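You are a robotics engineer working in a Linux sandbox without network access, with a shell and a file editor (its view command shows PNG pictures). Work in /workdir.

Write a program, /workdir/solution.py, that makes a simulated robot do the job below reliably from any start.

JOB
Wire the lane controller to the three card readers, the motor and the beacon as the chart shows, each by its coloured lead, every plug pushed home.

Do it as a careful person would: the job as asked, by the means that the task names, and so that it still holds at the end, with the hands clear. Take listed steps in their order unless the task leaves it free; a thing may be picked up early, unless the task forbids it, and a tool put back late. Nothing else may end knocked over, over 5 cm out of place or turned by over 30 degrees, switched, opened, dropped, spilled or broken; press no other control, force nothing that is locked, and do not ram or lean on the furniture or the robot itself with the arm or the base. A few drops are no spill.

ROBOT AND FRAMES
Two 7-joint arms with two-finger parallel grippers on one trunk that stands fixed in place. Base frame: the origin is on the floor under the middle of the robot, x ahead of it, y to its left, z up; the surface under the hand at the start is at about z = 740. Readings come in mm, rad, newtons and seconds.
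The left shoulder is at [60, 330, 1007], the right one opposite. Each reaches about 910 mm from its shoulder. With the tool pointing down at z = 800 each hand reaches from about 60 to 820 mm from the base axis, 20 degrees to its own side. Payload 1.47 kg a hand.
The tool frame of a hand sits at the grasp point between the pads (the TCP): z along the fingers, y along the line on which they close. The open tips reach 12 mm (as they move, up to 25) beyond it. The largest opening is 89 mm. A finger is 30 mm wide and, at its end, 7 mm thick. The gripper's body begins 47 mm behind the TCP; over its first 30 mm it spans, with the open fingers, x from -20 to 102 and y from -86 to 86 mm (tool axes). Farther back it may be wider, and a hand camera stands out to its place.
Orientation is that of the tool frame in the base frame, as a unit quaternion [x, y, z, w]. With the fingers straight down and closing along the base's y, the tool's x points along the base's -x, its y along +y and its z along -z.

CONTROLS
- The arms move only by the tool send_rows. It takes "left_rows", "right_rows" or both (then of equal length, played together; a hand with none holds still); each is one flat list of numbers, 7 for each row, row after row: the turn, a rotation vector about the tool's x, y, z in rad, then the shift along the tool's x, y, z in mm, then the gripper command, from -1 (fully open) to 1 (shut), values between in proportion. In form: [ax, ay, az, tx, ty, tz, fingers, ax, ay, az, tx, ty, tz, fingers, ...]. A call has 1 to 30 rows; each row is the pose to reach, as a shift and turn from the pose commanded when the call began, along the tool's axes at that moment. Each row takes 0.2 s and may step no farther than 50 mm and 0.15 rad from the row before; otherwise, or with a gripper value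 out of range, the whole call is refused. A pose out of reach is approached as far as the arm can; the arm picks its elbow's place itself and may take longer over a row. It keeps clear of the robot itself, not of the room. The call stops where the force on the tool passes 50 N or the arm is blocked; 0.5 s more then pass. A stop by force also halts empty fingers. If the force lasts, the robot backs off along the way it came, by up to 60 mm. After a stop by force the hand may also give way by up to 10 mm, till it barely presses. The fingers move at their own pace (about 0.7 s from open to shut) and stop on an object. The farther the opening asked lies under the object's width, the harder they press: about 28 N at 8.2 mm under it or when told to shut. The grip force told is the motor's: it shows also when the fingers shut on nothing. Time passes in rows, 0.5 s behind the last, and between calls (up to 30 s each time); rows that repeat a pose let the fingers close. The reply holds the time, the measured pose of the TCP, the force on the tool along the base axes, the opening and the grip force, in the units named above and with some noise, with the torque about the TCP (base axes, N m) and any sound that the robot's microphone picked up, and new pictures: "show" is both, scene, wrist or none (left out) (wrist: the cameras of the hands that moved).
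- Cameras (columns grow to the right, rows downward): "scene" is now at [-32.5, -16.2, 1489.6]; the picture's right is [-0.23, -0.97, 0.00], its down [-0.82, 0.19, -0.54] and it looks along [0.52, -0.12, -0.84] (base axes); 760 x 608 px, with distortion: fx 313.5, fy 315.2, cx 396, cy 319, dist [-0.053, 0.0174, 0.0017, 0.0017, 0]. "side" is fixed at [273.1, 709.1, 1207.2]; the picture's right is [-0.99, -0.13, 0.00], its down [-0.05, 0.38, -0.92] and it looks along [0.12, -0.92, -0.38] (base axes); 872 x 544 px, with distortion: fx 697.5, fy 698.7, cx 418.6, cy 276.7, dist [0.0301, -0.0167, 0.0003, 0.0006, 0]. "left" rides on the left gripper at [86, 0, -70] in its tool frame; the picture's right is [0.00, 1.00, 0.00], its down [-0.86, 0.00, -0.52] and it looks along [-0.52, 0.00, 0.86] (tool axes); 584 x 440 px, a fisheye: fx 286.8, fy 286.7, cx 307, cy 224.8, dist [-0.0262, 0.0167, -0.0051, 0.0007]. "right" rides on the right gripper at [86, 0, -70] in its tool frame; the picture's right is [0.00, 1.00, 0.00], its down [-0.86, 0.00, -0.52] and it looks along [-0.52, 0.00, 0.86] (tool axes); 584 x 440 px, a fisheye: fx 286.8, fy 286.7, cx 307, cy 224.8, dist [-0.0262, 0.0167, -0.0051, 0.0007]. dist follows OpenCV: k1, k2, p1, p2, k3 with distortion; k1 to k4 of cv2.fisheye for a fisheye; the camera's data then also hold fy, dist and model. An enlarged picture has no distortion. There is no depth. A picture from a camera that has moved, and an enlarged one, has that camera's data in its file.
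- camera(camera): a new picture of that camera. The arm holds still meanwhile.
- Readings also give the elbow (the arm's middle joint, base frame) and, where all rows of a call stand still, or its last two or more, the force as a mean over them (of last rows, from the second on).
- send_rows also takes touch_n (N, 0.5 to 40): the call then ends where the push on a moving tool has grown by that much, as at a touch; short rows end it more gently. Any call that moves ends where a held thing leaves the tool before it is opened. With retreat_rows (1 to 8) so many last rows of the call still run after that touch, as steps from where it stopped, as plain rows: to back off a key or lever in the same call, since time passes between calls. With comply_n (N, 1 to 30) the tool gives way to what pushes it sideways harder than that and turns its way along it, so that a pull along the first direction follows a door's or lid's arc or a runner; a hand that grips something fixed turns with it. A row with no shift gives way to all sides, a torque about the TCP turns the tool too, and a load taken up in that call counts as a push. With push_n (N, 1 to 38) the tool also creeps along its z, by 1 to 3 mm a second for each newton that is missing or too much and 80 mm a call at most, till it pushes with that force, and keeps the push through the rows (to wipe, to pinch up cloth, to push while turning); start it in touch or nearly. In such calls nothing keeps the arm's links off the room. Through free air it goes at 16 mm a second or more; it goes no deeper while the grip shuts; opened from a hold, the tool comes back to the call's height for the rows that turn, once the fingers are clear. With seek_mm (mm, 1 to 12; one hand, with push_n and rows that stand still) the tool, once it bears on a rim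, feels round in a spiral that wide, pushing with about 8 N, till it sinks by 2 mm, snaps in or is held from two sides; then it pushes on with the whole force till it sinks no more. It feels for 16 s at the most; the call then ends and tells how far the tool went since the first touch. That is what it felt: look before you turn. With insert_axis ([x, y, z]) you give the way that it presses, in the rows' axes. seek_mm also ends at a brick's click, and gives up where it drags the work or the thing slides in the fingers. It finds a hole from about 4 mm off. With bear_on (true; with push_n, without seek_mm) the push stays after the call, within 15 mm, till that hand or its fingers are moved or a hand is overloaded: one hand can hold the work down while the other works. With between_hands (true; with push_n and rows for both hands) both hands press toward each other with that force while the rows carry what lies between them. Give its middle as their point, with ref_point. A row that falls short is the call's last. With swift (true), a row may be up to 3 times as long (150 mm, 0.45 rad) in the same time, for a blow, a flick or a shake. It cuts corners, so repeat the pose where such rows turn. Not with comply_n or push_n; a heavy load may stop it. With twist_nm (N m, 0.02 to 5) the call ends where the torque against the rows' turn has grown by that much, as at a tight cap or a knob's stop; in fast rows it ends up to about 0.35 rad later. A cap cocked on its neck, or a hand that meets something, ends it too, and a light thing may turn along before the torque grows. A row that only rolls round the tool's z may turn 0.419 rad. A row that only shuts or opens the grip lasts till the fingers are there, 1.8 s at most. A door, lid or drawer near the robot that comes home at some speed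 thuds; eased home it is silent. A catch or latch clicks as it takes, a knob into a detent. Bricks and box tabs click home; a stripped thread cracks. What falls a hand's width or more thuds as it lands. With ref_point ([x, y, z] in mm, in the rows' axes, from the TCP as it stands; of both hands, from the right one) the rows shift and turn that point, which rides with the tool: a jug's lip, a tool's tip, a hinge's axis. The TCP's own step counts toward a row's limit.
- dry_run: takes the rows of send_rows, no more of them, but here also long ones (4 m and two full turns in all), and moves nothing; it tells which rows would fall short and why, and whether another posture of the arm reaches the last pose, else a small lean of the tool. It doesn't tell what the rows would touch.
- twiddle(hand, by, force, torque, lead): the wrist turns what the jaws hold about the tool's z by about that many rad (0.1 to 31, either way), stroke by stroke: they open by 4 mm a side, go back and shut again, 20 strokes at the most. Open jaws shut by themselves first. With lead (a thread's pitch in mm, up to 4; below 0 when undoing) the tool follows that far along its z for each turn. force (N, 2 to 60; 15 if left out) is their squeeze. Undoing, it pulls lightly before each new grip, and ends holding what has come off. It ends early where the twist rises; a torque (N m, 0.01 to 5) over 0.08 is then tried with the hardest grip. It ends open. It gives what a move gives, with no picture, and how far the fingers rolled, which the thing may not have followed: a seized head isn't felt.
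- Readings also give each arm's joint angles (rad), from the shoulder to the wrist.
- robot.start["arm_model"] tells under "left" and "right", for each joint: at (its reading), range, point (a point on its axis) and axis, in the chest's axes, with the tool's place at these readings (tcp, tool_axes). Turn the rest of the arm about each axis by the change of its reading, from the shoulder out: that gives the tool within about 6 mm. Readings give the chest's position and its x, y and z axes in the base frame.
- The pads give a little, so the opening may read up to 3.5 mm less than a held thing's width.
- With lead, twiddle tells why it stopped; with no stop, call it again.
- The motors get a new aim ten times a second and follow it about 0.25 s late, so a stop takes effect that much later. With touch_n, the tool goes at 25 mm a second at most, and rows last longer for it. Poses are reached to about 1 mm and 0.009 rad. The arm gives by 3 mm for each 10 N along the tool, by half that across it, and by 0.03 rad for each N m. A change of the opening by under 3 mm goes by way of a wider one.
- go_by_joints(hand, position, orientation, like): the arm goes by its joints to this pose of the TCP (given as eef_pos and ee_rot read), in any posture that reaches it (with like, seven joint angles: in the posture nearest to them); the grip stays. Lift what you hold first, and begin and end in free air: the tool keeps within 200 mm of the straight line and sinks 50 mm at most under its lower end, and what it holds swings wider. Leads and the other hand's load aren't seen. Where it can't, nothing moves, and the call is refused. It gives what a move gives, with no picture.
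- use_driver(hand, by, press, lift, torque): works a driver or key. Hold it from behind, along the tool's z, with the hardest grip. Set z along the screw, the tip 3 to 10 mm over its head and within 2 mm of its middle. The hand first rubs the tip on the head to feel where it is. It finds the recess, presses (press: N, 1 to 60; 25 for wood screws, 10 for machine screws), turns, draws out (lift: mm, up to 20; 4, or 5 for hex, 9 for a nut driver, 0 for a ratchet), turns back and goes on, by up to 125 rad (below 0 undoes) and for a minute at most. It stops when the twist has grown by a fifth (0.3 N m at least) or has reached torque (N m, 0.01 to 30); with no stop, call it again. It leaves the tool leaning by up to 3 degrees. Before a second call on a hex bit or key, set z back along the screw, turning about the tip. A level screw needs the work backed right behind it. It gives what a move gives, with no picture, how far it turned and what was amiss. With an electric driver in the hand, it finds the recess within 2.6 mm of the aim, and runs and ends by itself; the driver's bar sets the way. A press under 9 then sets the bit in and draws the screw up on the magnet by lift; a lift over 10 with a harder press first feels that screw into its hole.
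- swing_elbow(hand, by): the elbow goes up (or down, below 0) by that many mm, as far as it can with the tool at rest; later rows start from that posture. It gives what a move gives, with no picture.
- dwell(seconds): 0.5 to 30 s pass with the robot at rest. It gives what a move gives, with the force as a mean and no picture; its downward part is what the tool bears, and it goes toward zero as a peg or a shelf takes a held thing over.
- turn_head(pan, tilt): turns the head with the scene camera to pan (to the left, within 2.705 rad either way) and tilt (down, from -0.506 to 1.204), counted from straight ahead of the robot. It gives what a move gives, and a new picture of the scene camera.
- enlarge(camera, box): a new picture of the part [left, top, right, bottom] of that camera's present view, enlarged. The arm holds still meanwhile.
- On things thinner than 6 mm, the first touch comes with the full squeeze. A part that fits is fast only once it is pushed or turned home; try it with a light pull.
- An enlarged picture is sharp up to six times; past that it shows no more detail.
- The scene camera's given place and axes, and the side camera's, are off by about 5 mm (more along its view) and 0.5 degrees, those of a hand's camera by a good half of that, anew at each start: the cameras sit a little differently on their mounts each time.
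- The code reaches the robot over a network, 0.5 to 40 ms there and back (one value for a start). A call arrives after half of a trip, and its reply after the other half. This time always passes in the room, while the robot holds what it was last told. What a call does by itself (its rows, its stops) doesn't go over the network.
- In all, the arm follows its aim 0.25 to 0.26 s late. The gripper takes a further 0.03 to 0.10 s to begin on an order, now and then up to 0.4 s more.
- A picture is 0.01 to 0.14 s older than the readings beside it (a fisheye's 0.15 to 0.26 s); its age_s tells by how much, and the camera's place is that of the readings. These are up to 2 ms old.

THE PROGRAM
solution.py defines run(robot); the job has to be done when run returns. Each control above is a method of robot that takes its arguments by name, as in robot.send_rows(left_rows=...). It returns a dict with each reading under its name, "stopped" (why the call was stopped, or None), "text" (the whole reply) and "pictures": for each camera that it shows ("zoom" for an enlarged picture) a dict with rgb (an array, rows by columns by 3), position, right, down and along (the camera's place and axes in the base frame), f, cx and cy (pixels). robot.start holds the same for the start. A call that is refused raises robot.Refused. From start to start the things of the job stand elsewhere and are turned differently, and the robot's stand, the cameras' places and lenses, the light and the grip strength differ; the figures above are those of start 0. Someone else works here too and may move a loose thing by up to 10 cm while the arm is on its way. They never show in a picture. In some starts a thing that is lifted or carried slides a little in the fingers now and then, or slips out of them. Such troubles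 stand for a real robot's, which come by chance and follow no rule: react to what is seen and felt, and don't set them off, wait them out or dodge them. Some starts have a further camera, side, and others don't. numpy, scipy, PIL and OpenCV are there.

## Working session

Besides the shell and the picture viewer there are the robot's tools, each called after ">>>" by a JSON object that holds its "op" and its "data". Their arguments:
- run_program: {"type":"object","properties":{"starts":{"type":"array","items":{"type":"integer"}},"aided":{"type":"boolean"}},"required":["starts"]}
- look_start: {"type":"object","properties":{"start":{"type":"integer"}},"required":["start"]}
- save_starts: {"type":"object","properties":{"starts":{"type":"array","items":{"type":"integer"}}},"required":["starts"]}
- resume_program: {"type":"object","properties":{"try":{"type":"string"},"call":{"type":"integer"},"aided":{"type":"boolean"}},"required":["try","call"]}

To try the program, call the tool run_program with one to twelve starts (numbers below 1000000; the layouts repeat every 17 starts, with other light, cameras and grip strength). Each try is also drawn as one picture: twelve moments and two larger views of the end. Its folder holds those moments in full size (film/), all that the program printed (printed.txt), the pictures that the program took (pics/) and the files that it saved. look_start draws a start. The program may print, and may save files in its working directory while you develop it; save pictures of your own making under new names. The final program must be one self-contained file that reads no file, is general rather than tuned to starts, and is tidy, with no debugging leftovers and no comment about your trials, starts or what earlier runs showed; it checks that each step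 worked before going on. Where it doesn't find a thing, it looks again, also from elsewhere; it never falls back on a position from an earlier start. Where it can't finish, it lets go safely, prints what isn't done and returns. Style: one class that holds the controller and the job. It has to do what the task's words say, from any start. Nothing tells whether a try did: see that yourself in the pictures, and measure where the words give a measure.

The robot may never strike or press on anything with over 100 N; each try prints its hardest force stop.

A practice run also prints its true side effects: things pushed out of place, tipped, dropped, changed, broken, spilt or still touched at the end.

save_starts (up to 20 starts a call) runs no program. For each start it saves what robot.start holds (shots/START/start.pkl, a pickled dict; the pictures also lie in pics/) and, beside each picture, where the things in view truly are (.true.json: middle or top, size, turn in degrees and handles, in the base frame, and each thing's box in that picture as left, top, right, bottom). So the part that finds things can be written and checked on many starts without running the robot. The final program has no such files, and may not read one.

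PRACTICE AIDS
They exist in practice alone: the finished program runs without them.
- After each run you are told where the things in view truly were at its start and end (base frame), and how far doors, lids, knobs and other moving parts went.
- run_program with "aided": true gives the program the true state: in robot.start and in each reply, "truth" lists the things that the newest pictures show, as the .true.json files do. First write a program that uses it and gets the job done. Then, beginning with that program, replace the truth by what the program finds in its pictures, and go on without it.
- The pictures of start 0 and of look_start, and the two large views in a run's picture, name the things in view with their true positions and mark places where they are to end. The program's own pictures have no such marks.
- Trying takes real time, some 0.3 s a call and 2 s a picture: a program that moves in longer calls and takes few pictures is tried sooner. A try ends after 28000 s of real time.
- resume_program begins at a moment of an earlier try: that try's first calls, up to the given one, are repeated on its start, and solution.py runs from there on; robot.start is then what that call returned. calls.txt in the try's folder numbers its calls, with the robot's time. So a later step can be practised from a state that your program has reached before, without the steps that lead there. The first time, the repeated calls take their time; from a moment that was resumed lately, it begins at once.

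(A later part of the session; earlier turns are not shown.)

```bash
cd /workdir && ls && wc -l src/*.py && cat src/f_hands.py
```

```text
build.sh
dev
log.txt
pics
runs
shots
solution.py
src
src_v1
src_v2
src_v3
src_v4
start0
v
  233 src/a_head.py
  148 src/b_motion.py
  190 src/c_look.py
   48 src/d_chart.py
  151 src/e_plugs.py
  197 src/f_hands.py
  245 src/g_job.py
   75 src/z_debug.py
   21 src/z_exp.py
    4 src/z_final.py
   44 src/z_test1.py
 1356 total
    # ---- Grips

    def clears_boxes(self, pose, margin=5):
        """Whether a gripper at a pose keeps off the boxes, the things on them, the chart and the wired plugs."""
        points = pose[:3] + gripper_outline() @ tool_axes(pose).T
        depth, height = self.depth(points) + margin, points[:, 2] - TABLE
        taken = [self.side(socket.place) for socket in self.sockets if socket.wired]
        in_line = (np.abs(self.side(points)[:, None] - taken) < 11).any(axis=1)
        return not ((depth > -45) & (height < 50) & in_line | (depth > 0) & (height < 73)
                    | (depth > 11) & (height < 108) | (depth > 113)).any()

    def can_take(self, hand, grip, margin=5):
        """Whether a hand can look at a grip on the table and then take it, clear of the boxes and the other arm."""
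        return (SIDE[hand] * grip[1] > -220 and self.depth(grip[:3]) > TABLE_FRONT and self.reaches(hand, grip)
                and self.reaches(hand, self.hover_pose(grip, 40)) and self.clears_boxes(grip, margin))

    def hover_pose(self, grip, back):
        """A pose above a grip and so far back from it; a higher one where the boxes are near."""
        pose = shifted(grip, 62 * UP - back * heading(grip[3]))
        if not all(self.clears_boxes(shifted(pose, way * heading(grip[3]))) for way in (0, back / 2, back)):
            pose[2] = max(pose[2], TABLE + 145)
        return pose

    @staticmethod
    def hold_for(plug, lean):
        """A grip a little behind a plug's front. The fingertips stay off the table, and above a flanking lead."""
        clearance = 4.4 if plug.flanked and lean < 0.3 else 2.2
        ahead = FINGER_HALF_WIDTH * np.cos(lean) + FINGER_LENGTH * np.sin(lean) - 10
        below = FINGER_LENGTH * np.cos(lean) + FINGER_HALF_WIDTH * np.sin(lean) + clearance - PLUGS[plug.kind].body[2]
        return Record(lean=lean, offset=np.array([ahead, 0, -below]) @ tool_axes([0, 0, 0, 0, lean, 0]))

    @staticmethod
    def hand_at(plug_pose, hold):
        """The pose of a hand that has a plug at some pose."""
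        pose = np.array([*plug_pose[:4], hold.lean - plug_pose[4], 0])
        return shifted(pose, -tool_axes(pose) @ hold.offset)

    @staticmethod
    def pinch_at(place, yaw, lean, roll=0.0):
        """The pose of a hand that has the lowest corners of its pads over a place, just off the table."""
        axes = tool_axes([*place, yaw, lean, roll])
        x, y, _ = place - axes @ [3 - FINGER_HALF_WIDTH, 0, FINGER_LENGTH]
        return np.array([x, y, TABLE + 1.1 - (gripper_outline() @ axes[2]).min(), yaw, lean, roll])

    def hold_on(self, hand, plug_pose):
        """The grip that a hand has on a plug at some pose, which the pads keep in their middle."""
        pose = self.pose(hand)
        return Record(lean=pose[4] + plug_pose[4], offset=(plug_pose[:3] - pose[:3]) @ tool_axes(pose) * [1, 0, 1])

    def held_pose(self):
        """The pose of the plug that is held."""
        pose, hold = self.pose(self.held.hand), self.held.hold
        return np.array([*(pose[:3] + tool_axes(pose) @ hold.offset), pose[3], hold.lean - pose[4], 0])

    def seat(self, socket, back=0.0, up=0.0):
        """The pose of a plug that is home in a socket, or so far back and up from there."""
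        place = self.around(socket.place, [-PLUGS[socket.kind].body[0] - back], [0], [up])[0]
        return np.array([*place, self.row_yaw, 0, 0])

    # ---- Handling

    def hover(self, hand, grip, back, place, span):
        """Looks at a place with a hand that stands above a grip and so far back from it, if it reaches there."""
        self.opening[hand] = WORK_OPENING
        pose = self.hover_pose(grip, back)
        self.approach(hand, pose if self.reaches(hand, pose) else self.hover_pose(grip, min(back, 40)))
        return self.look(hand, self.around(place, [-span, span], [-span, span], [0]))

    def lower(self, hand, grip):
        """Lowers a hovering hand to a grip."""
        if not self.clears_boxes(grip, 2):
            raise Trouble(f"the {hand} hand has no room there")
        self.reach(hand, raised(grip, self.pose(hand)[2] - grip[2]), raised(grip, 22))
        self.ease(hand, grip)

    def let_go(self, hand):
        """Opens a hand a little, rolls it upright, so that nothing stays on a finger, and draws it back."""
        self.held = None
        self.set_fingers(hand, WORK_OPENING)
        place, axes = self.tool(hand)
        tips = np.array([*(place + FINGER_LENGTH * axes[:, 2]), *self.pose(hand)[3:5], 0])
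        way = [shifted(tips, -(FINGER_LENGTH + back) * tool_axes(tips)[:, 2]) for back in (0, 35)]
        self.move(hand, *way, step=12, rest=0)

    def inspect(self, hand, plug, lean):
        """Measures a plug with a hand's camera: from above, and from the front unless it is in a socket."""
        hold = self.hold_for(plug, lean)
        for back in (100, 55):
            views = [self.hover(hand, self.hand_at(plug.pose, hold), back, plug.pose[:3], 70)]
            found = self.find_plugs(views[0], plug.colour, sheet(plug.pose[:3], *self.row_axes[:2], 140, 140, 0.7))
            seen = min(found, key=lambda other: apart(other.pose, plug.pose), default=None)
            if seen and apart(seen.pose, plug.pose) < 30:
                break
        else:
            raise Trouble(f"the {plug.colour} plug isn't where it was seen")
        if not plug.socket:
            views.append(self.hover(hand, self.hand_at(seen.pose, hold), 0, seen.pose[:3], 40))
            seen = self.fit_either_way(views, plug.colour, seen.pose, PROPPED, (1.5, 0.6))
            if abs(wrap(seen.pose[3] - self.pose(hand)[3])) > 1:
                self.approach(hand, self.hover_pose(self.hand_at(seen.pose, hold), 0))
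            if not TABLE + 4 < seen.pose[2] < TABLE + 25:
                raise Trouble(f"the {plug.colour} plug doesn't lie on the table")
            if seen.pose[2] < TABLE + 10.5:
                seen.pose[[2, 4]] = TABLE + 7, 0
        self.note_leads(views[0], seen)
        return seen

    def pick(self, step):
        """Takes a plug by its body. The fingers first close just short of it, to feel for a lead between them."""
        hand, plug = step.hand, self.inspect(step.hand, step.plug, step.lean)
        if plug.covered:
            raise Trouble(f"a lead lies across the {plug.colour} plug")
        _, broad, narrow = 2 * np.array(PLUGS[plug.kind].body)
        aside = ((WORK_OPENING - broad) / 2 - 2.2) * (plug.flanks[1] - plug.flanks[0]) / (plug.flanks.sum() + 6)
        beside = shifted(plug.pose, aside * plug_axes(plug.pose)[:, 1])
        self.lower(hand, self.hand_at(beside, self.hold_for(plug, step.lean)))
        if plug.flanked and self.set_fingers(hand, broad + 1) > broad + 2:
            raise Trouble(f"a lead lies against the {plug.colour} plug")
        width = self.set_fingers(hand, 0)
        if abs(width - narrow) < min(abs(width - broad), 1.0):
            self.standing.append(plug.pose)
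            raise Trouble(f"the {plug.colour} plug stands on its narrow side")
        if abs(width - broad) > 1.5:
            raise Trouble(f"the {hand} hand didn't get hold of the {plug.colour} plug")
        origin = self.seat(step.socket, 130, 7 - SOCKET_HEIGHT) if step.plug.socket else plug.pose
        self.held = Record(hand=hand, colour=plug.colour, hold=self.hold_on(hand, plug.pose), origin=origin)

    def carry(self, plug_pose):
        """Lifts the held plug over the wired ones and brings it to a pose, without tugging at its lead."""
        start, end = (np.array([*pose[:2], TABLE + 68, pose[3], 0, 0]) for pose in (self.held_pose(), plug_pose))
        clear = [shifted(pose, -max(self.depth(pose[:3]) + 60, 0) * self.row_axes[0]) for pose in (start, end)]
        way = [self.hand_at(pose, self.held.hold) for pose in (start, *clear, end, plug_pose)]
        tug = 5 + 2 * min(self.setbacks_at(self.held.origin), 3)
        self.reach(self.held.hand, *way, step=12, turn=0.1, touch_n=tug)

    def check_hold(self):
        """Looks whether the held plug has its bare pin ahead. A small slide in the fingers is allowed for."""
        hand, pose = self.held.hand, self.held_pose()
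        view = self.look(hand, self.around(pose[:3], [-30, 30], [-30, 30], [0]))
        seen = self.fit_plug([view], self.held.colour, pose, HELD, (1.5, 0.6))
        slide = (seen.pose[:3] - pose[:3]) @ heading(pose[3])
        pin, _, _ = footprint(seen.pose[:3], seen.pose[3], np.arange(17, 23), [-1, 0, 1])
        if seen.fit < 0.45 or not -3.5 < slide < 9 or self.sample([view], seen.colour, pin)[0].mean() > 0.5:
            raise Trouble(f"the {self.held.colour} plug doesn't sit right in the fingers")
        if abs(slide) > 1.5:
            self.held.hold = self.hold_on(hand, shifted(pose, slide * heading(pose[3])))

    def push(self, socket):
        """Feels the held plug into the socket before it till it snaps, and presses it home; else draws it back."""
        hand, pin = self.held.hand, PLUGS[socket.kind].pin[0]
        for width in (4, 7):
            reply = self.call("send_rows", **self.rows(hand, [self.pose(hand)] * 30), push_n=15, seek_mm=width,
                              insert_axis=(self.row_axes[0] @ self.tool(hand)[1]).tolist())
            snapped = any(line.startswith("heard") and "snap" in line for line in reply["text"].splitlines())
            if snapped or self.depth(self.held_pose()[:3]) > self.depth(self.seat(socket, 2.5)[:3]):
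                socket.pushed, socket.home = True, None
                self.move(hand, *[shifted(self.pose(hand), 4 * self.row_axes[0])] * 3, self.pose(hand))
                return
            ready = self.hand_at(self.seat(socket, pin + 4), self.held.hold)
            way = (ready[:3] - self.pose(hand)[:3]) @ self.row_axes[0]
            self.reach(hand, shifted(self.pose(hand), way * self.row_axes[0]), ready, step=4)
        raise Trouble(f"the {self.held.colour} plug didn't snap home")

    def wire(self, step):
        """Takes a plug to its socket and pushes it home. It comes down close to the face, to push leads aside."""
        self.pick(step)
        if not step.plug.socket:
            pin = PLUGS[step.socket.kind].pin[0]
            self.carry(self.seat(step.socket, pin + 19, 24))
            self.check_hold()
            way = [self.seat(step.socket, pin + 3.5, up) for up in (18, 0)]
            self.ease(step.hand, *(self.hand_at(pose, self.held.hold) for pose in way))
        self.push(step.socket)

    def put_back(self):
        """Lays the held plug back where it lay, or else straight down."""
        try:
            self.carry(raised(self.held.origin, 1))
        except Trouble:
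            pose = self.held_pose()
            pose[2] = TABLE + 8
            self.move(self.held.hand, self.hand_at(pose, self.held.hold), step=5, touch_n=5)

    def tow(self, step):
        """Pinches a lead behind a plug that can't be taken as it lies, and draws that plug to a free place."""
        hand, colour, grip = step.hand, step.plug.colour, step.pinch.grip
        eye = grip[:3] + tool_axes(grip) @ self.eyes[hand][0]
        view = self.hover(hand, grip, (eye - step.place[:3]) @ heading(grip[3]), step.place[:3], 50)
        spot = self.find_lead(view, colour, step.place)
        grip = self.pinch_at(spot[:3], grip[3] + spot[3] - step.place[3], grip[4])
        if self.pinch_crowding([view], colour, spot, grip[3], 20) > step.pinch.crowding + 10:
            raise Trouble(f"the {colour} lead doesn't lie free where it was to be pinched")
        self.lower(hand, grip)
        if not 1.5 < self.set_fingers(hand, 0) < 6:
            raise Trouble(f"the {hand} hand didn't get hold of the {colour} lead")
        self.reach(hand, raised(grip, 20), raised(step.landing, 20), step=8, turn=0.08, touch_n=5)
        self.move(hand, raised(step.landing, 6), step=4, touch_n=4)
```

```bash
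cd /workdir && cat src/g_job.py src/z_final.py
```

```text
    # ---- Taking stock

    def in_sockets(self):
        """Looks which of the plugs that were pushed in are still home. Gives those that are in, home or not."""
        plugs = []
        for colour, sockets in self.wiring.items():
            for socket in filter(lambda socket: socket.pushed, sockets):
                view = self.overview[int(self.side(socket.place) < 0)]
                plug = self.fit_plug([view], colour, self.seat(socket, 3), LYING, (1.5, 0.9))
                out = -self.depth(plug.pose[:3]) - PLUGS[socket.kind].body[0]
                socket.home = min(out, 1.5) if socket.home is None else socket.home
                socket.pushed = plug.fit > 0.4 and out < PLUGS[socket.kind].pin[0]
                socket.wired = socket.pushed and out < socket.home + 1.0
                plug.pose, plug.socket = self.seat(socket, out), socket
                plugs += [plug] * int(socket.pushed)
        return plugs

    def add_loose(self, plugs, views, sides):
        """Adds to some plugs the clearest ones that views of the table show, up to two of each colour."""
        for colour in self.wiring:
            found = []
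            for view, side in zip(views, sides):
                middle = self.around([*self.row_middle[:2], TABLE + 7], [-200], [side], [0])[0]
                if sum(plug.colour == colour for plug in plugs) < 2:
                    found += [(plug, view) for plug in
                              self.find_plugs(view, colour, sheet(middle, *self.row_axes[:2], 460, 700, 1.0))]
            for plug, view in sorted(found, key=lambda sighting: -sighting[0].fit):
                mates = [other for other in plugs if other.colour == colour]
                if len(mates) < 2 and all(apart(plug.pose, mate.pose) > 11 for mate in mates):
                    self.note_leads(view, plug)
                    plugs.append(plug)

    def look_from_above(self, hand, side):
        """A view of one side of the table from a hand."""
        middle = self.around([*self.row_middle[:2], TABLE], [-200], [side], [0])[0]
        self.opening[hand] = FULL_OPENING
        self.approach(hand, np.array([*self.around(middle, [-90], [0], [270])[0], self.row_yaw, 0.5, 0]))
        view = self.look(hand, self.around(middle, [-200, 200], [-330, 330], [0]))
        self.park(hand)
        return view

    def survey(self):
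        """Finds all plugs with the scene camera; looks for missing ones with the hands, and along their leads."""
        self.stand_clear()
        middle, sides = [*self.row_middle[:2], TABLE], (230, -230)
        self.overview = [self.look("scene", self.around(middle, [-370, 50], [side - 290, side + 290], [0]))
                         for side in sides]
        plugs = self.in_sockets()
        self.add_loose(plugs, self.overview, sides)
        for hand in HANDS:
            if len(plugs) < SOCKET_COUNT:
                with suppress(Trouble):
                    self.add_loose(plugs, [self.look_from_above(hand, SIDE[hand] * 280)], [SIDE[hand] * 280])
        found = [plug.colour for plug in plugs]
        return plugs + [self.far_end(plug) for plug in plugs if found.count(plug.colour) == 1]

    # ---- Planning

    def setbacks_at(self, place, radius=12):
        """How many steps have failed at a place."""
        return sum(apart(step.place, place) < radius for step in self.setbacks)

    def grips(self, plug):
        """Yields each socket, hand and lean with which a plug can be wired from where it is."""
        empty = [socket for socket in self.wiring[plug.colour] if not socket.pushed]
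        for socket, hand, lean in product([plug.socket] if plug.socket else empty, HANDS, (0.1, 0.26, 0.42)):
            start, end = (self.hand_at(pose, self.hold_for(plug, lean)) for pose in (plug.pose, self.seat(socket)))
            if self.reaches(hand, end) and self.can_take(hand, start, 2 if plug.socket else 5):
                yield socket, hand, lean

    def plan_wiring(self, plug, mate):
        """The handiest way to wire a plug. A lead's first plug goes back along it, uncrossed, to spare its mate."""
        failed = [step for step in self.setbacks if apart(step.place, plug.pose) < (12 if plug.fit > 0.8 else 40)]
        left_of_mate = (plug.pose[:3] - mate.pose[:3]) @ plug_axes(plug.pose)[:, 1] > 0
        steps = []
        for socket, hand, lean in self.grips(plug):
            cost = (100 * abs(lean - (0.1 if plug.flanked else 0.25))
                    - 0.02 * SIDE[hand] * (socket.place[1] + plug.pose[1])
                    + sum(100 + 20 * (step.hand == hand) + 20 * (step.socket is socket) for step in failed))
            if not mate.socket:
                way = unit(socket.place - np.mean([other.place for other in self.wiring[plug.colour]], axis=0))
                crossed = (way @ self.row_axes[1] > 0) != left_of_mate
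                cost += 40 * crossed + 40 * (1 + way @ heading(plug.pose[3]))
            steps.append(Record(action=self.wire, plug=plug, place=plug.pose, hand=hand, socket=socket, lean=lean,
                                cost=cost))
        return cheapest(steps)

    def pinches(self, plug, course):
        """Yields the ways to pinch a plug's lead: first where it lies free, near the plug and in line with it."""
        shown = self.sample(self.overview, plug.colour, course[None, :, :3])[0][0] > 0.5
        distances = gaps(course, [plug.pose])
        slacks = distances[0] + TRACE_STEP * np.arange(len(course)) - distances
        styles = [(0.26, 0), (0.55, 0), (0.35, 0.4), (0.35, -0.4), (0.55, 0.75), (0.55, -0.75)]
        options = []
        for index, (lean, skew), about in product(np.flatnonzero(shown[3::2]) * 2 + 3, styles, (np.pi, 0)):
            place, yaw = course[index], course[index, 3] + about
            grip = self.pinch_at(place[:3], yaw + skew, lean)
            crowding = self.pinch_crowding(self.overview, plug.colour, place, grip[3], 24)
            cost = (4 * (index + slacks[index]) + 150 * self.setbacks_at(place, 25) + 100 * (lean + abs(skew))
                    + (crowding >= 5) * (600 + 5 * crowding))
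            if crowding < 80 and self.clears_boxes(grip):
                options.append(Record(cost=cost, index=index, slack=slacks[index], place=place, yaw=yaw, lean=lean,
                                      grip=grip, crowding=crowding))
        for option, hand in product(sorted(options, key=lambda option: option.cost), HANDS):
            if self.can_take(hand, option.grip):
                yield Record(**vars(option), hand=hand)

    def leads_seen(self):
        """For each colour, the places on the table where its lead is seen."""
        points, _, _ = footprint([*self.row_middle[:2], TABLE + 3], self.row_yaw, np.arange(TABLE_FRONT, 0, 3),
                                 np.arange(-560, 560, 3.0))
        return {colour: points[self.sample(self.overview, colour, points)[0] > 0.5] for colour in self.wiring}

    def plan_landing(self, plug, mate, pinch, clutter, fixed):
        """Where best to draw a pinched lead straight to, so that its plug, following like a trailer, can be taken."""
        rod = (plug.pose[:3] - pinch.place[:3]) * [1, 1, 0]
        rod_yaw, rod_length = np.arctan2(rod[1], rod[0]), np.linalg.norm(rod)
        lengths, angles = np.meshgrid(np.arange(15, 271, 15), np.linspace(-1.75, 1.75, 15))
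        turns = 2 * np.arctan(np.tan(angles / 2) * np.exp(-lengths / rod_length)) - angles
        spots = pinch.place[:3] - (lengths[..., None] + 0.7 * pinch.slack) * heading(rod_yaw - angles)
        places = spots + (rod_length + 0.7 * pinch.slack) * heading(rod_yaw + turns) + 4 * UP
        room, depths = gaps(places, clutter), self.depth(places)
        costs = (0.4 * lengths + 30 * np.abs(turns) + 3 * np.abs(depths - np.clip(depths, TABLE_FRONT + 90, -95))
                 + np.maximum(35 + 0.1 * rod_length - room, 0) * 10 + np.maximum(12 - room, 0).cumsum(axis=1) * 3
                 + 500 * (gaps(spots, fixed) < 16).cumsum(axis=1).clip(0, 1))
        allowed = ((gaps(places, [plug.pose]) > 30 + 0.1 * rod_length) & (self.depth(spots) > TABLE_FRONT + 40)
                   & (np.abs(self.side(spots)) < self.side(self.sockets[0].place) + 130))
        if mate.socket:
            allowed &= gaps(spots, [mate.pose]) + TRACE_STEP * pinch.index < LEAD_REACH
        rolls = (-1) ** len(self.standing) * np.array([0.95, -0.95]) if plug.standing else [0]
        tows = []
        for at, roll in product(sorted(zip(*np.nonzero(allowed)), key=lambda at: costs[at])[:25], rolls):
            landing = self.unwound(pinch.hand, self.pinch_at(spots[at], pinch.yaw + turns[at], pinch.lean, roll))
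            way = np.linspace(self.unwound(pinch.hand, pinch.grip), landing, 6)
            if (abs(way[-1, 3] - way[0, 3]) < 2.6 and self.can_take(pinch.hand, landing)
                    and all(self.clears_boxes(raised(pose, 20)) for pose in way)):
                laid = Record(**{**vars(plug), "pose": np.array([*places[at], plug.pose[3] + turns[at], 0, 0])})
                enough = any(self.grips(laid))
                tows.append(Record(action=self.tow, plug=plug, place=pinch.place, hand=pinch.hand, socket=None,
                                   pinch=pinch, landing=landing, cost=pinch.cost + costs[at] + 500 * (not enough)))
                if enough:
                    break
        return cheapest(tows)

    def plan_tow(self, plug, mate):
        """The handiest way to tow a plug to where it can be taken; it is rolled over if it stands on its side."""
        course, seen = self.trace(plug, 300), self.leads_seen()
        own = seen.pop(plug.colour)
        begun = [colour for colour in seen if any(socket.pushed for socket in self.wiring[colour])]
        fixed = np.vstack([np.empty((0, 3))] + [seen[colour] for colour in begun])
        tows = []
        for pinch in islice(self.pinches(plug, course), 40):
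            towed = (gaps(own, [plug.pose]) < 22) | (gaps(own, course[:pinch.index + 8]) < 10)
            tows.append(self.plan_landing(plug, mate, pinch, np.vstack([own[~towed], *seen.values()]), fixed))
        return cheapest(tows)

    def drape(self, colour):
        """Where a lead will hang once it is wired: from its sockets down to a point between them."""
        ends = [self.seat(socket, 14)[:3] for socket in self.wiring[colour]]
        tip = np.mean(ends, axis=0) - np.sqrt(max(LEAD_REACH ** 2 - apart(*ends) ** 2, 0)) / 2 * self.row_axes[0]
        return np.vstack([np.linspace(end, tip, 20) for end in ends])

    def rank(self, pair, plugs):
        """When a lead is to be wired, the lower the sooner.

        One that is begun goes first, then those near the boxes. One waits that lies under a loose lead, or
        that would come to hang over a loose plug.
        """
        if any(plug.socket for plug in pair):
            return -400
        others = [plug for plug in plugs if not plug.socket and plug.colour != pair[0].colour]
        rank = 80 * sum(plug.covered for plug in pair) - max(self.depth(plug.pose[:3]) for plug in pair)
        rank += 90 * sum(gaps([plug.pose], self.drape(pair[0].colour))[0] < 25 for plug in others)
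        courses = np.array([self.trace(plug, LEAD_REACH // 2)[:, :3] for plug in pair])
        line = np.linspace(courses[:, :-1], courses[:, 1:], TRACE_STEP, endpoint=False).reshape(1, -1, 3)
        loose = {plug.colour for plug in others}
        hidden = sum((self.sample(self.overview, colour, line)[0] > 0.5).sum() for colour in loose)
        return rank + min(8 * hidden, 100)

    def next_step(self, plugs):
        """The next plug to wire or, if the lead whose turn it is has none that can be taken, to tow."""
        tasks = []
        for colour in self.wiring:
            pair = [plug for plug in plugs if plug.colour == colour]
            failed = [step for step in self.setbacks if step.plug.colour == colour]
            rank = self.rank(pair, plugs) + 15 * len(failed) ** 2 if pair else 0
            tows_failed = sum(step.socket is None for step in failed)
            for plug, mate in permutations(pair, 2):
                if plug.socket and plug.socket.wired:
                    continue
                plug.standing = any(apart(plug.pose, pose) < 12 for pose in self.standing)
                wiring = None if plug.standing else self.plan_wiring(plug, mate)
                if wiring:
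                    doubt = 100 * plug.covered + 500 * max(0.8 - plug.fit, 0)
                    tasks.append((rank + wiring.cost + doubt, wiring, plug, mate))
                if not plug.socket:
                    delay = 220 if wiring else 70 + 0.3 * max(self.depth(plug.pose[:3]) + 100, 0)
                    tasks.append((rank + delay + 90 * tows_failed, None, plug, mate))
        tasks.sort(key=lambda task: task[0])
        return next(filter(None, (wiring or self.plan_tow(plug, mate) for _, wiring, plug, mate in tasks)), None)

    # ---- The job

    def prepare(self):
        """Finds and measures the sockets and reads the chart."""
        self.stand_clear()
        self.turn_head(np.array([620, -60, TABLE + 30]))
        self.find_sockets()
        self.turn_head(self.row_middle - 100 * self.row_axes[0])
        self.measure_sockets()
        self.stand_clear()
        self.wiring = self.read_chart()

    def attempt(self, step):
        """Does a step, and leaves its hand empty and clear whether it works or not."""
        try:
            step.action(step)
        except (Trouble, self.robot.Refused) as trouble:
            print(f"Setback: {trouble}.")
            self.setbacks.append(step)
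            if self.held and self.reading[f"{step.hand}_width"] > 8:
                self.put_back()
        finally:
            self.let_go(step.hand)

    def work(self):
        """Does the job, and tells what is left of it."""
        try:
            self.prepare()
            plugs = self.survey()
            for _ in range(MOST_STEPS):
                step = self.next_step(plugs)
                if step is None:
                    break
                self.attempt(step)
                plugs = self.survey()
        except (Trouble, self.robot.Refused) as trouble:
            print(f"Stopped: {trouble}.")
            with suppress(self.robot.Refused):
                self.stand_clear()
        left = [colour for colour, sockets in self.wiring.items() if not all(socket.wired for socket in sockets)]
        if not self.wiring or left:
            print(f"Not done: these leads aren't wired: {', '.join(left or HUES)}.")
        else:
            print("Done: every plug is home.")


def run(robot):
    Wirer(robot).work()
```

```bash
cd /workdir && cat src/a_head.py src/b_motion.py
```

```text
"""Wires the lane controller to the readers, the motor and the beacon as the chart shows.

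The robot measures the sockets, reads the chart, and then goes step by step: it looks over the
table, wires the handiest plug or tows one by its lead to where it can be taken, and looks again,
till every plug is seen to be home.

Lengths are in mm and angles in rad. A hand pose is [x, y, z, yaw, lean, roll]: at zero angles the
fingers point down and close along y; lean tips them toward the heading yaw, and roll turns the
hand about that heading. A plug pose is [x, y, z, yaw, pitch, roll] of the middle of its body.
"""
from contextlib import suppress
from functools import cache
from itertools import combinations, islice, permutations, product
from types import SimpleNamespace as Record

import cv2
import numpy as np
from scipy.optimize import least_squares, linear_sum_assignment
from scipy.spatial.distance import cdist
from scipy.spatial.transform import Rotation

HANDS = ("left", "right")
SIDE = {"left": 1, "right": -1}
UP = np.array([0.0, 0.0, 1.0])
TABLE = 740.0
TABLE_FRONT = -340.0
TRANSIT = TABLE + 165
FULL_OPENING = 88.7
WORK_OPENING = 24.0
FINGER_LENGTH = 24.5
FINGER_HALF_WIDTH = 15.0

SOCKET_COUNT = 10
SOCKET_HEIGHT = 40.0
HOLES = {"flat": (13.4, 9.4), "round": (6.8, 6.8)}
PLUGS = {"flat": Record(body=(14.0, 8.0, 7.0), rounding=2.0, pin=(13.0, 6.0, 4.0)),
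         "round": Record(body=(14.0, 7.0, 7.0), rounding=4.2, pin=(10.0, 2.7, 2.7))}
RELIEF_LENGTH = 10.0
LEAD_REACH = 440
HUES = {"red": 358, "orange": 22, "yellow": 50, "green": 138, "blue": 222}

# How far each value of a plug's pose may be off a first guess, by the way that the plug is borne.
LYING = np.array([8, 8, 0, 0.3, 0, 0])
PROPPED = np.array([8, 8, 4, 0.3, 0.15, 0])
HELD = np.array([8, 8, 0, 0.3, 0.15, 0])

TRACE_STEP = 6
MOST_STEPS = 60


class Trouble(Exception):
    """A step didn't work out."""


def unit(vector):
    return vector / np.linalg.norm(vector, axis=-1, keepdims=True)


def wrap(angle):
    return (angle + np.pi) % (2 * np.pi) - np.pi


def heading(yaw):
    return np.stack([np.cos(yaw), np.sin(yaw), np.zeros_like(yaw)], axis=-1)


def shifted(pose, way):
    return np.concatenate([pose[:3] + way, pose[3:]])


def raised(pose, rise):
    return shifted(pose, rise * UP)


def apart(one, other):
    return np.linalg.norm(one[:3] - other[:3])


def gaps(points, others):
    """The level distance from each of some points to the nearest of some others."""
    points = np.asarray(points)
    nearest = cdist(points[..., :2].reshape(-1, 2), np.asarray(others)[:, :2]).min(axis=1, initial=1000)
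    return nearest.reshape(points.shape[:-1])


def cheapest(choices):
    """The one with the lowest cost among some choices and Nones, if there is any."""
    return min(filter(None, choices), key=lambda choice: choice.cost, default=None)


def footprint(place, yaw, alongs, acrosses):
    """A level table of points round a place: the points, and how far each is along and across a heading."""
    along, across = np.meshgrid(alongs, acrosses)
    return place + along[..., None] * heading(yaw) + across[..., None] * heading(yaw + np.pi / 2), along, across


def tool_axes(pose):
    """The tool's axes, as columns, at a hand pose."""
    yaw, lean, roll = pose[3:]
    return Rotation.from_euler("ZXY", [yaw, roll + np.pi, lean]).as_matrix()


@cache
def gripper_outline():
    """Points on the outside of a gripper and its camera, in the tool's axes."""
    half = WORK_OPENING / 2
    profile = np.array([[15, half + 7, 24.5], [15, half + 8, 17], [15, half + 14, 15], [15, half + 17, -15],
                        [10, half + 51, -42], [28, 52, -47], [40, 42, -150]])
    side = np.vstack([np.linspace(one, other, 6) for one, other in zip(profile, profile[1:])])
    camera = list(product((72, 90, 108), (-15, 15), (-66,)))
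    return np.vstack([side * [x, y, 1] for x, y in product((-1, 1), repeat=2)] + [camera])


def plug_axes(pose):
    """A plug's axes, as columns: toward its pin, to its left and up."""
    return Rotation.from_euler("ZYX", pose[3:]).as_matrix()


@cache
def plug_parts(kind):
    """The corners of a plug's body, strain relief and pin, in its own axes."""
    shape = PLUGS[kind]
    signs = np.array(list(product((-1, 1), repeat=3)))
    bulges = unit(np.array(list(product((0, 1), repeat=3))[1:]))
    body = np.vstack([signs * (shape.body - shape.rounding * (1 - bulge)) for bulge in bulges])
    ring = np.array([[0, np.cos(angle), np.sin(angle)] for angle in np.arange(8) * np.pi / 4])
    relief = np.vstack([ring * 4.0 - [shape.body[0], 0, 0], ring * 2.6 - [shape.body[0] + RELIEF_LENGTH, 0, 0]])
    pin = np.array(list(product((shape.body[0], shape.body[0] + shape.pin[0]), (-1, 1), (-1, 1)))) * [1, *shape.pin[1:]]
    return body, relief, pin


def inside(corners, pixels, blur):
    """How far each pixel is inside the convex outline of some corners, from 0 to 1."""
    outline = corners[cv2.convexHull(corners.astype(np.float32), returnPoints=False)[:, 0]]
    normals = unit((np.roll(outline, -1, axis=0) - outline)[:, ::-1] * [1, -1] + 1e-12)
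    beyond = (pixels @ normals.T - (outline * normals).sum(axis=1)).max(axis=1)
    return 0.5 - 0.5 * np.tanh(beyond / blur)


def project(view, points):
    """Where points of the base frame lie in an enlarged picture."""
    local = (points - view.place) @ view.axes
    return view.centre + view.f * local[..., :2] / np.maximum(local[..., 2:], 1e-3)


def drop(view, points, height):
    """Moves points along their lines of sight to a height."""
    rays = points - view.place
    return view.place + rays * (height - view.place[2]) / rays[..., 2:]


def sheet(middle, right, down, width, height, grain):
    """A plane grid round a point; its frame takes [column, row, 1] to the base frame."""
    corner = middle - right * width / 2 - down * height / 2
    return Record(frame=np.column_stack([right * grain, down * grain, corner]), grain=grain,
                  size=(int(width / grain), int(height / grain)))


def on_sheet(grid, cells):
    """The points of the base frame at some columns and rows of a grid."""
    return cells @ grid.frame[:, :2].T + grid.frame[:, 2]


def flatten(view, image, grid):
    """An image of that view as it falls on a plane grid."""
    lens = np.array([[view.f, 0, view.centre[0]], [0, view.f, view.centre[1]], [0, 0, 1]])
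    warp = lens @ view.axes.T @ (grid.frame - np.outer(view.place, [0, 0, 1]))
    return cv2.warpPerspective(image, warp, grid.size, flags=cv2.WARP_INVERSE_MAP | cv2.INTER_LINEAR)


def blobs(mask, least=5, most=np.inf):
    """Yields the columns and rows of each connected part of a mask, unless it meets the border."""
    count, labels, stats, _ = cv2.connectedComponentsWithStats(mask.astype(np.uint8))
    for label in range(1, count):
        left, top, width, height, area = stats[label]
        if least < area < most and 0 < left < mask.shape[1] - width and 0 < top < mask.shape[0] - height:
            rows, columns = np.nonzero(labels[top:top + height, left:left + width] == label)
            yield np.column_stack([columns + left, rows + top])


def colours(rgb):
    """For each lead's colour, how surely each pixel shows it, from 0 to 1.

    A sheen pales a colour, so a pale patch near a strong one counts in full. Glare turns orange to
    yellow as well, so pale yellow in the midst of orange counts as orange. A bleached patch has the
    colour that encloses it; white glare has none.
    """
    some = rgb[::4, ::4].reshape(-1, 3)
    ground = np.median(some[some.sum(axis=1) >= np.median(some.sum(axis=1))], axis=0)
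    hue, saturation, value = cv2.split(cv2.cvtColor((rgb / ground).astype(np.float32), cv2.COLOR_RGB2HSV))
    glare = rgb.max(axis=2) > 248
    saturation[rgb.min(axis=2) > 228] = 0
    strength = (np.clip((saturation - np.where(glare, 0.12, 0.22)) / 0.2, 0, 1)
                * np.clip((saturation * value - 0.06) / 0.08, 0, 1)).astype(np.float32)
    offsets = np.abs((np.arange(361) - np.reshape(list(HUES.values()), (-1, 1)) + 180) % 360 - 180)
    nearest = np.where(offsets.min(axis=0) < 35, offsets.argmin(axis=0), -1)[hue.astype(int)]
    pale = (cv2.erode(saturation, np.ones((7, 7))) > 0.14) & (value > 0.7)
    shares = {}
    for index, colour in enumerate(HUES):
        near = cv2.blur(strength * (nearest == index) * (saturation > 0.45), (81, 81)) > 0.02
        shares[colour] = np.maximum(strength, pale & near) * (nearest == index)
    amid_orange = cv2.blur((shares["orange"] - shares["yellow"]) * saturation ** 4, (41, 41)) > 0
    paled = shares["yellow"] * (glare & amid_orange & (saturation < 0.5))
    shares.update(orange=shares["orange"] + paled, yellow=shares["yellow"] - paled)
    bleached = glare & (hue > 36) & (saturation > 0.08)
    for share in shares.values():
        for columns, rows in map(np.transpose, blobs(share < 0.7)):
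            if bleached[rows, columns].mean() > 0.6:
                share[rows, columns] = 1
    return shares


def lettering(grey):
    """The light lettering that stands free in a picture, in a standard size."""
    grey = cv2.normalize(grey, None, 0, 255, cv2.NORM_MINMAX, cv2.CV_8U)
    level, _ = cv2.threshold(grey, 0, 255, cv2.THRESH_OTSU)
    letters = list(blobs(grey > level, 25))
    if not letters:
        return np.zeros((24, 120), np.float32)
    tallest = max(np.ptp(letter[:, 1]) for letter in letters)
    left, top, width, height = cv2.boundingRect(
        np.vstack([letter for letter in letters if np.ptp(letter[:, 1]) > 0.6 * tallest]).astype(np.int32))
    word = cv2.resize(grey[top:top + height, left:left + width].astype(np.float32), (120, 24))
    return cv2.GaussianBlur(word, (0, 0), 1.5)


def alike(word, other):
    """How like two letterings are, up to 1; their ends, where a number stands, count for half."""
    if not (word.any() and other.any()):
        return 0.0
    return np.mean([cv2.matchTemplate(word[:, first:], other[:, first:], cv2.TM_CCOEFF_NORMED) for first in (0, 98)])


class Wirer:
    """Controls the robot and does the job."""

    def __init__(self, robot):
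        self.robot = robot
        self.reading = robot.start
        self.opening = dict.fromkeys(HANDS, FULL_OPENING)
        self.lenses = dict(robot.start["pictures"])
        self.mounts = {camera: np.zeros(6) for camera in ("scene", *HANDS)}
        self.shoulders = {hand: np.add(robot.start["chest position"], robot.start["arm_model"][hand]["point"][0])
                          for hand in HANDS}
        self.eyes = {}
        for hand in HANDS:
            place, axes = self.tool(hand)
            lens = self.lenses[hand]
            self.eyes[hand] = ((lens["position"] - place) @ axes, axes.T @ self.axes_of(lens))
        self.parked = set()
        self.row_yaw, self.row_middle = 0.0, None
        self.sockets = []
        self.wiring = {}
        self.overview = []
        self.held = None
        self.setbacks = []
        self.standing = []

    # ---- Moving

    def call(self, control, **arguments):
        """Uses a control of the robot and keeps its readings."""
        reply = getattr(self.robot, control)(**arguments)
        self.reading = {**self.reading, **reply}
        return reply

    def tool(self, hand):
        """The measured place and axes of a tool."""
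        return (np.array(self.reading[f"{hand}_eef_pos"], float),
                Rotation.from_quat(self.reading[f"{hand}_ee_rot"]).as_matrix())

    def bearing(self, hand, place):
        """The heading from a shoulder to a place; the wrist turns half a turn either way from it."""
        way = place[:2] - self.shoulders[hand][:2]
        return np.arctan2(way[1], way[0])

    def unwound(self, hand, pose):
        """The same pose with its yaw within the wrist's range."""
        pose = np.array(pose, float)
        bearing = self.bearing(hand, pose)
        pose[3] = bearing + wrap(pose[3] - bearing)
        return pose

    def pose(self, hand):
        """The measured pose of a hand."""
        place, axes = self.tool(hand)
        yaw, roll, lean = Rotation.from_matrix(axes * [1, -1, -1]).as_euler("ZXY")
        return self.unwound(hand, [*place, yaw, -lean, roll])

    def reaches(self, hand, pose):
        """Whether a pose is well within the reach of an arm and the range of its wrist."""
        along = tool_axes(pose)[:, 2]
        way = pose[:3] - 247 * along - self.shoulders[hand]
        stretch = np.hypot(way @ along, np.linalg.norm(np.cross(way, along)) - 76)
        return 170 < stretch < 632 and abs(wrap(pose[3] - self.bearing(hand, pose))) < 2.85

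    def rows(self, hand, poses):
        """The rows that lead from the measured pose through some poses."""
        place, axes = self.tool(hand)
        fingers = 1 - 2 * self.opening[hand] / FULL_OPENING
        rows = [[*Rotation.from_matrix(axes.T @ tool_axes(pose)).as_rotvec(), *((pose[:3] - place) @ axes), fingers]
                for pose in poses]
        return {f"{hand}_rows": np.ravel(rows).tolist()}

    def move(self, hand, *goals, step=35.0, turn=0.12, rest=2, **options):
        """Moves a hand along straight lines through some poses. False if it was stopped or fell short."""
        self.parked.discard(hand)
        path = [self.pose(hand)]
        for goal in goals:
            change = self.unwound(hand, goal) - path[-1]
            count = int(max(np.linalg.norm(change[:3]) / step, np.abs(change[3:]).sum() / turn)) + 1
            path.extend(path[-1] + np.outer(np.arange(1, count + 1) / count, change))
        path = path[1:] + path[-1:] * rest
        for part in np.array_split(path, -(-len(path) // 28)):
            stopped = self.call("send_rows", **self.rows(hand, part), **options)["stopped"]
            miss = self.pose(hand) - part[-1]
            if stopped or np.linalg.norm(miss[:3]) > 8 or np.abs(wrap(miss[3:])).max() > 0.05:
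                return False
        return True

    def reach(self, hand, *goals, **options):
        """Moves a hand through some poses and makes sure that it got there."""
        if not self.move(hand, *goals, **options):
            raise Trouble(f"the {hand} hand {'was stopped' if self.reading['stopped'] else 'fell short'}")

    def ease(self, hand, *goals):
        """Takes a hand gently and exactly through some poses nearby, unless something is in the way."""
        *way, goal = goals
        if self.move(hand, *way, raised(goal, 1), step=4, touch_n=5) or self.pose(hand)[2] < goal[2] + 2:
            self.move(hand, goal)
        if apart(self.pose(hand), goal) > 2.5 or np.linalg.norm(self.reading[f"{hand}_force"]) > 7:
            raise Trouble(f"the {hand} hand met something")

    def set_fingers(self, hand, opening):
        """Opens or shuts a hand and gives the opening that it then has."""
        self.opening[hand] = opening
        self.move(hand, self.pose(hand), rest=3)
        return self.reading[f"{hand}_width"]

    def swing(self, hand, pose):
        """Takes a hand by its joints to a pose in free air, with the elbow up, where it keeps off the walls."""
        self.parked.discard(hand)
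        bearing = self.bearing(hand, pose)
        self.call("go_by_joints", hand=hand, position=pose[:3].tolist(),
                  orientation=Rotation.from_matrix(tool_axes(pose)).as_quat().tolist(),
                  like=[-SIDE[hand] * bearing, 0.2, 0, 1.6, 0, 1.3, SIDE[hand] * wrap(pose[3] - bearing)])

    def travel(self, hand, pose):
        """Lifts an empty hand and takes it to a pose high over the table, in stages if it can't in one."""
        here = self.pose(hand)
        if here[2] < TRANSIT - 15:
            self.move(hand, raised(here, 30), self.over(hand, here), rest=0)
        for stages in (1, 2, 4):
            with suppress(self.robot.Refused):
                for stage in np.linspace(self.pose(hand), self.unwound(hand, pose), stages + 1)[1:]:
                    self.swing(hand, stage)
                return
        self.move(hand, pose)

    def over(self, hand, pose):
        """Where a hand travels to and from a pose: higher, and a little toward its shoulder."""
        return shifted(pose, max(TRANSIT - pose[2], 0) * UP - 30 * heading(self.bearing(hand, pose)))

    def park(self, hand):
        """Takes an empty hand up and to its own side, out of the scene camera's view."""
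        if hand not in self.parked:
            self.travel(hand, np.array([300, SIDE[hand] * 460, TABLE + 280, 0, 0, 0]))
            self.parked.add(hand)

    def stand_clear(self):
        """Parks both hands."""
        for hand in HANDS:
            self.park(hand)

    def approach(self, hand, pose):
        """Brings an empty hand to a pose above the table, with the other one out of its way."""
        self.park(HANDS[1 - HANDS.index(hand)])
        here = self.pose(hand)
        if apart(here, pose) > 140 or np.abs(wrap(here[3:] - pose[3:])).max() > 0.3:
            self.travel(hand, self.over(hand, pose))
        self.reach(hand, pose, rest=3)
```

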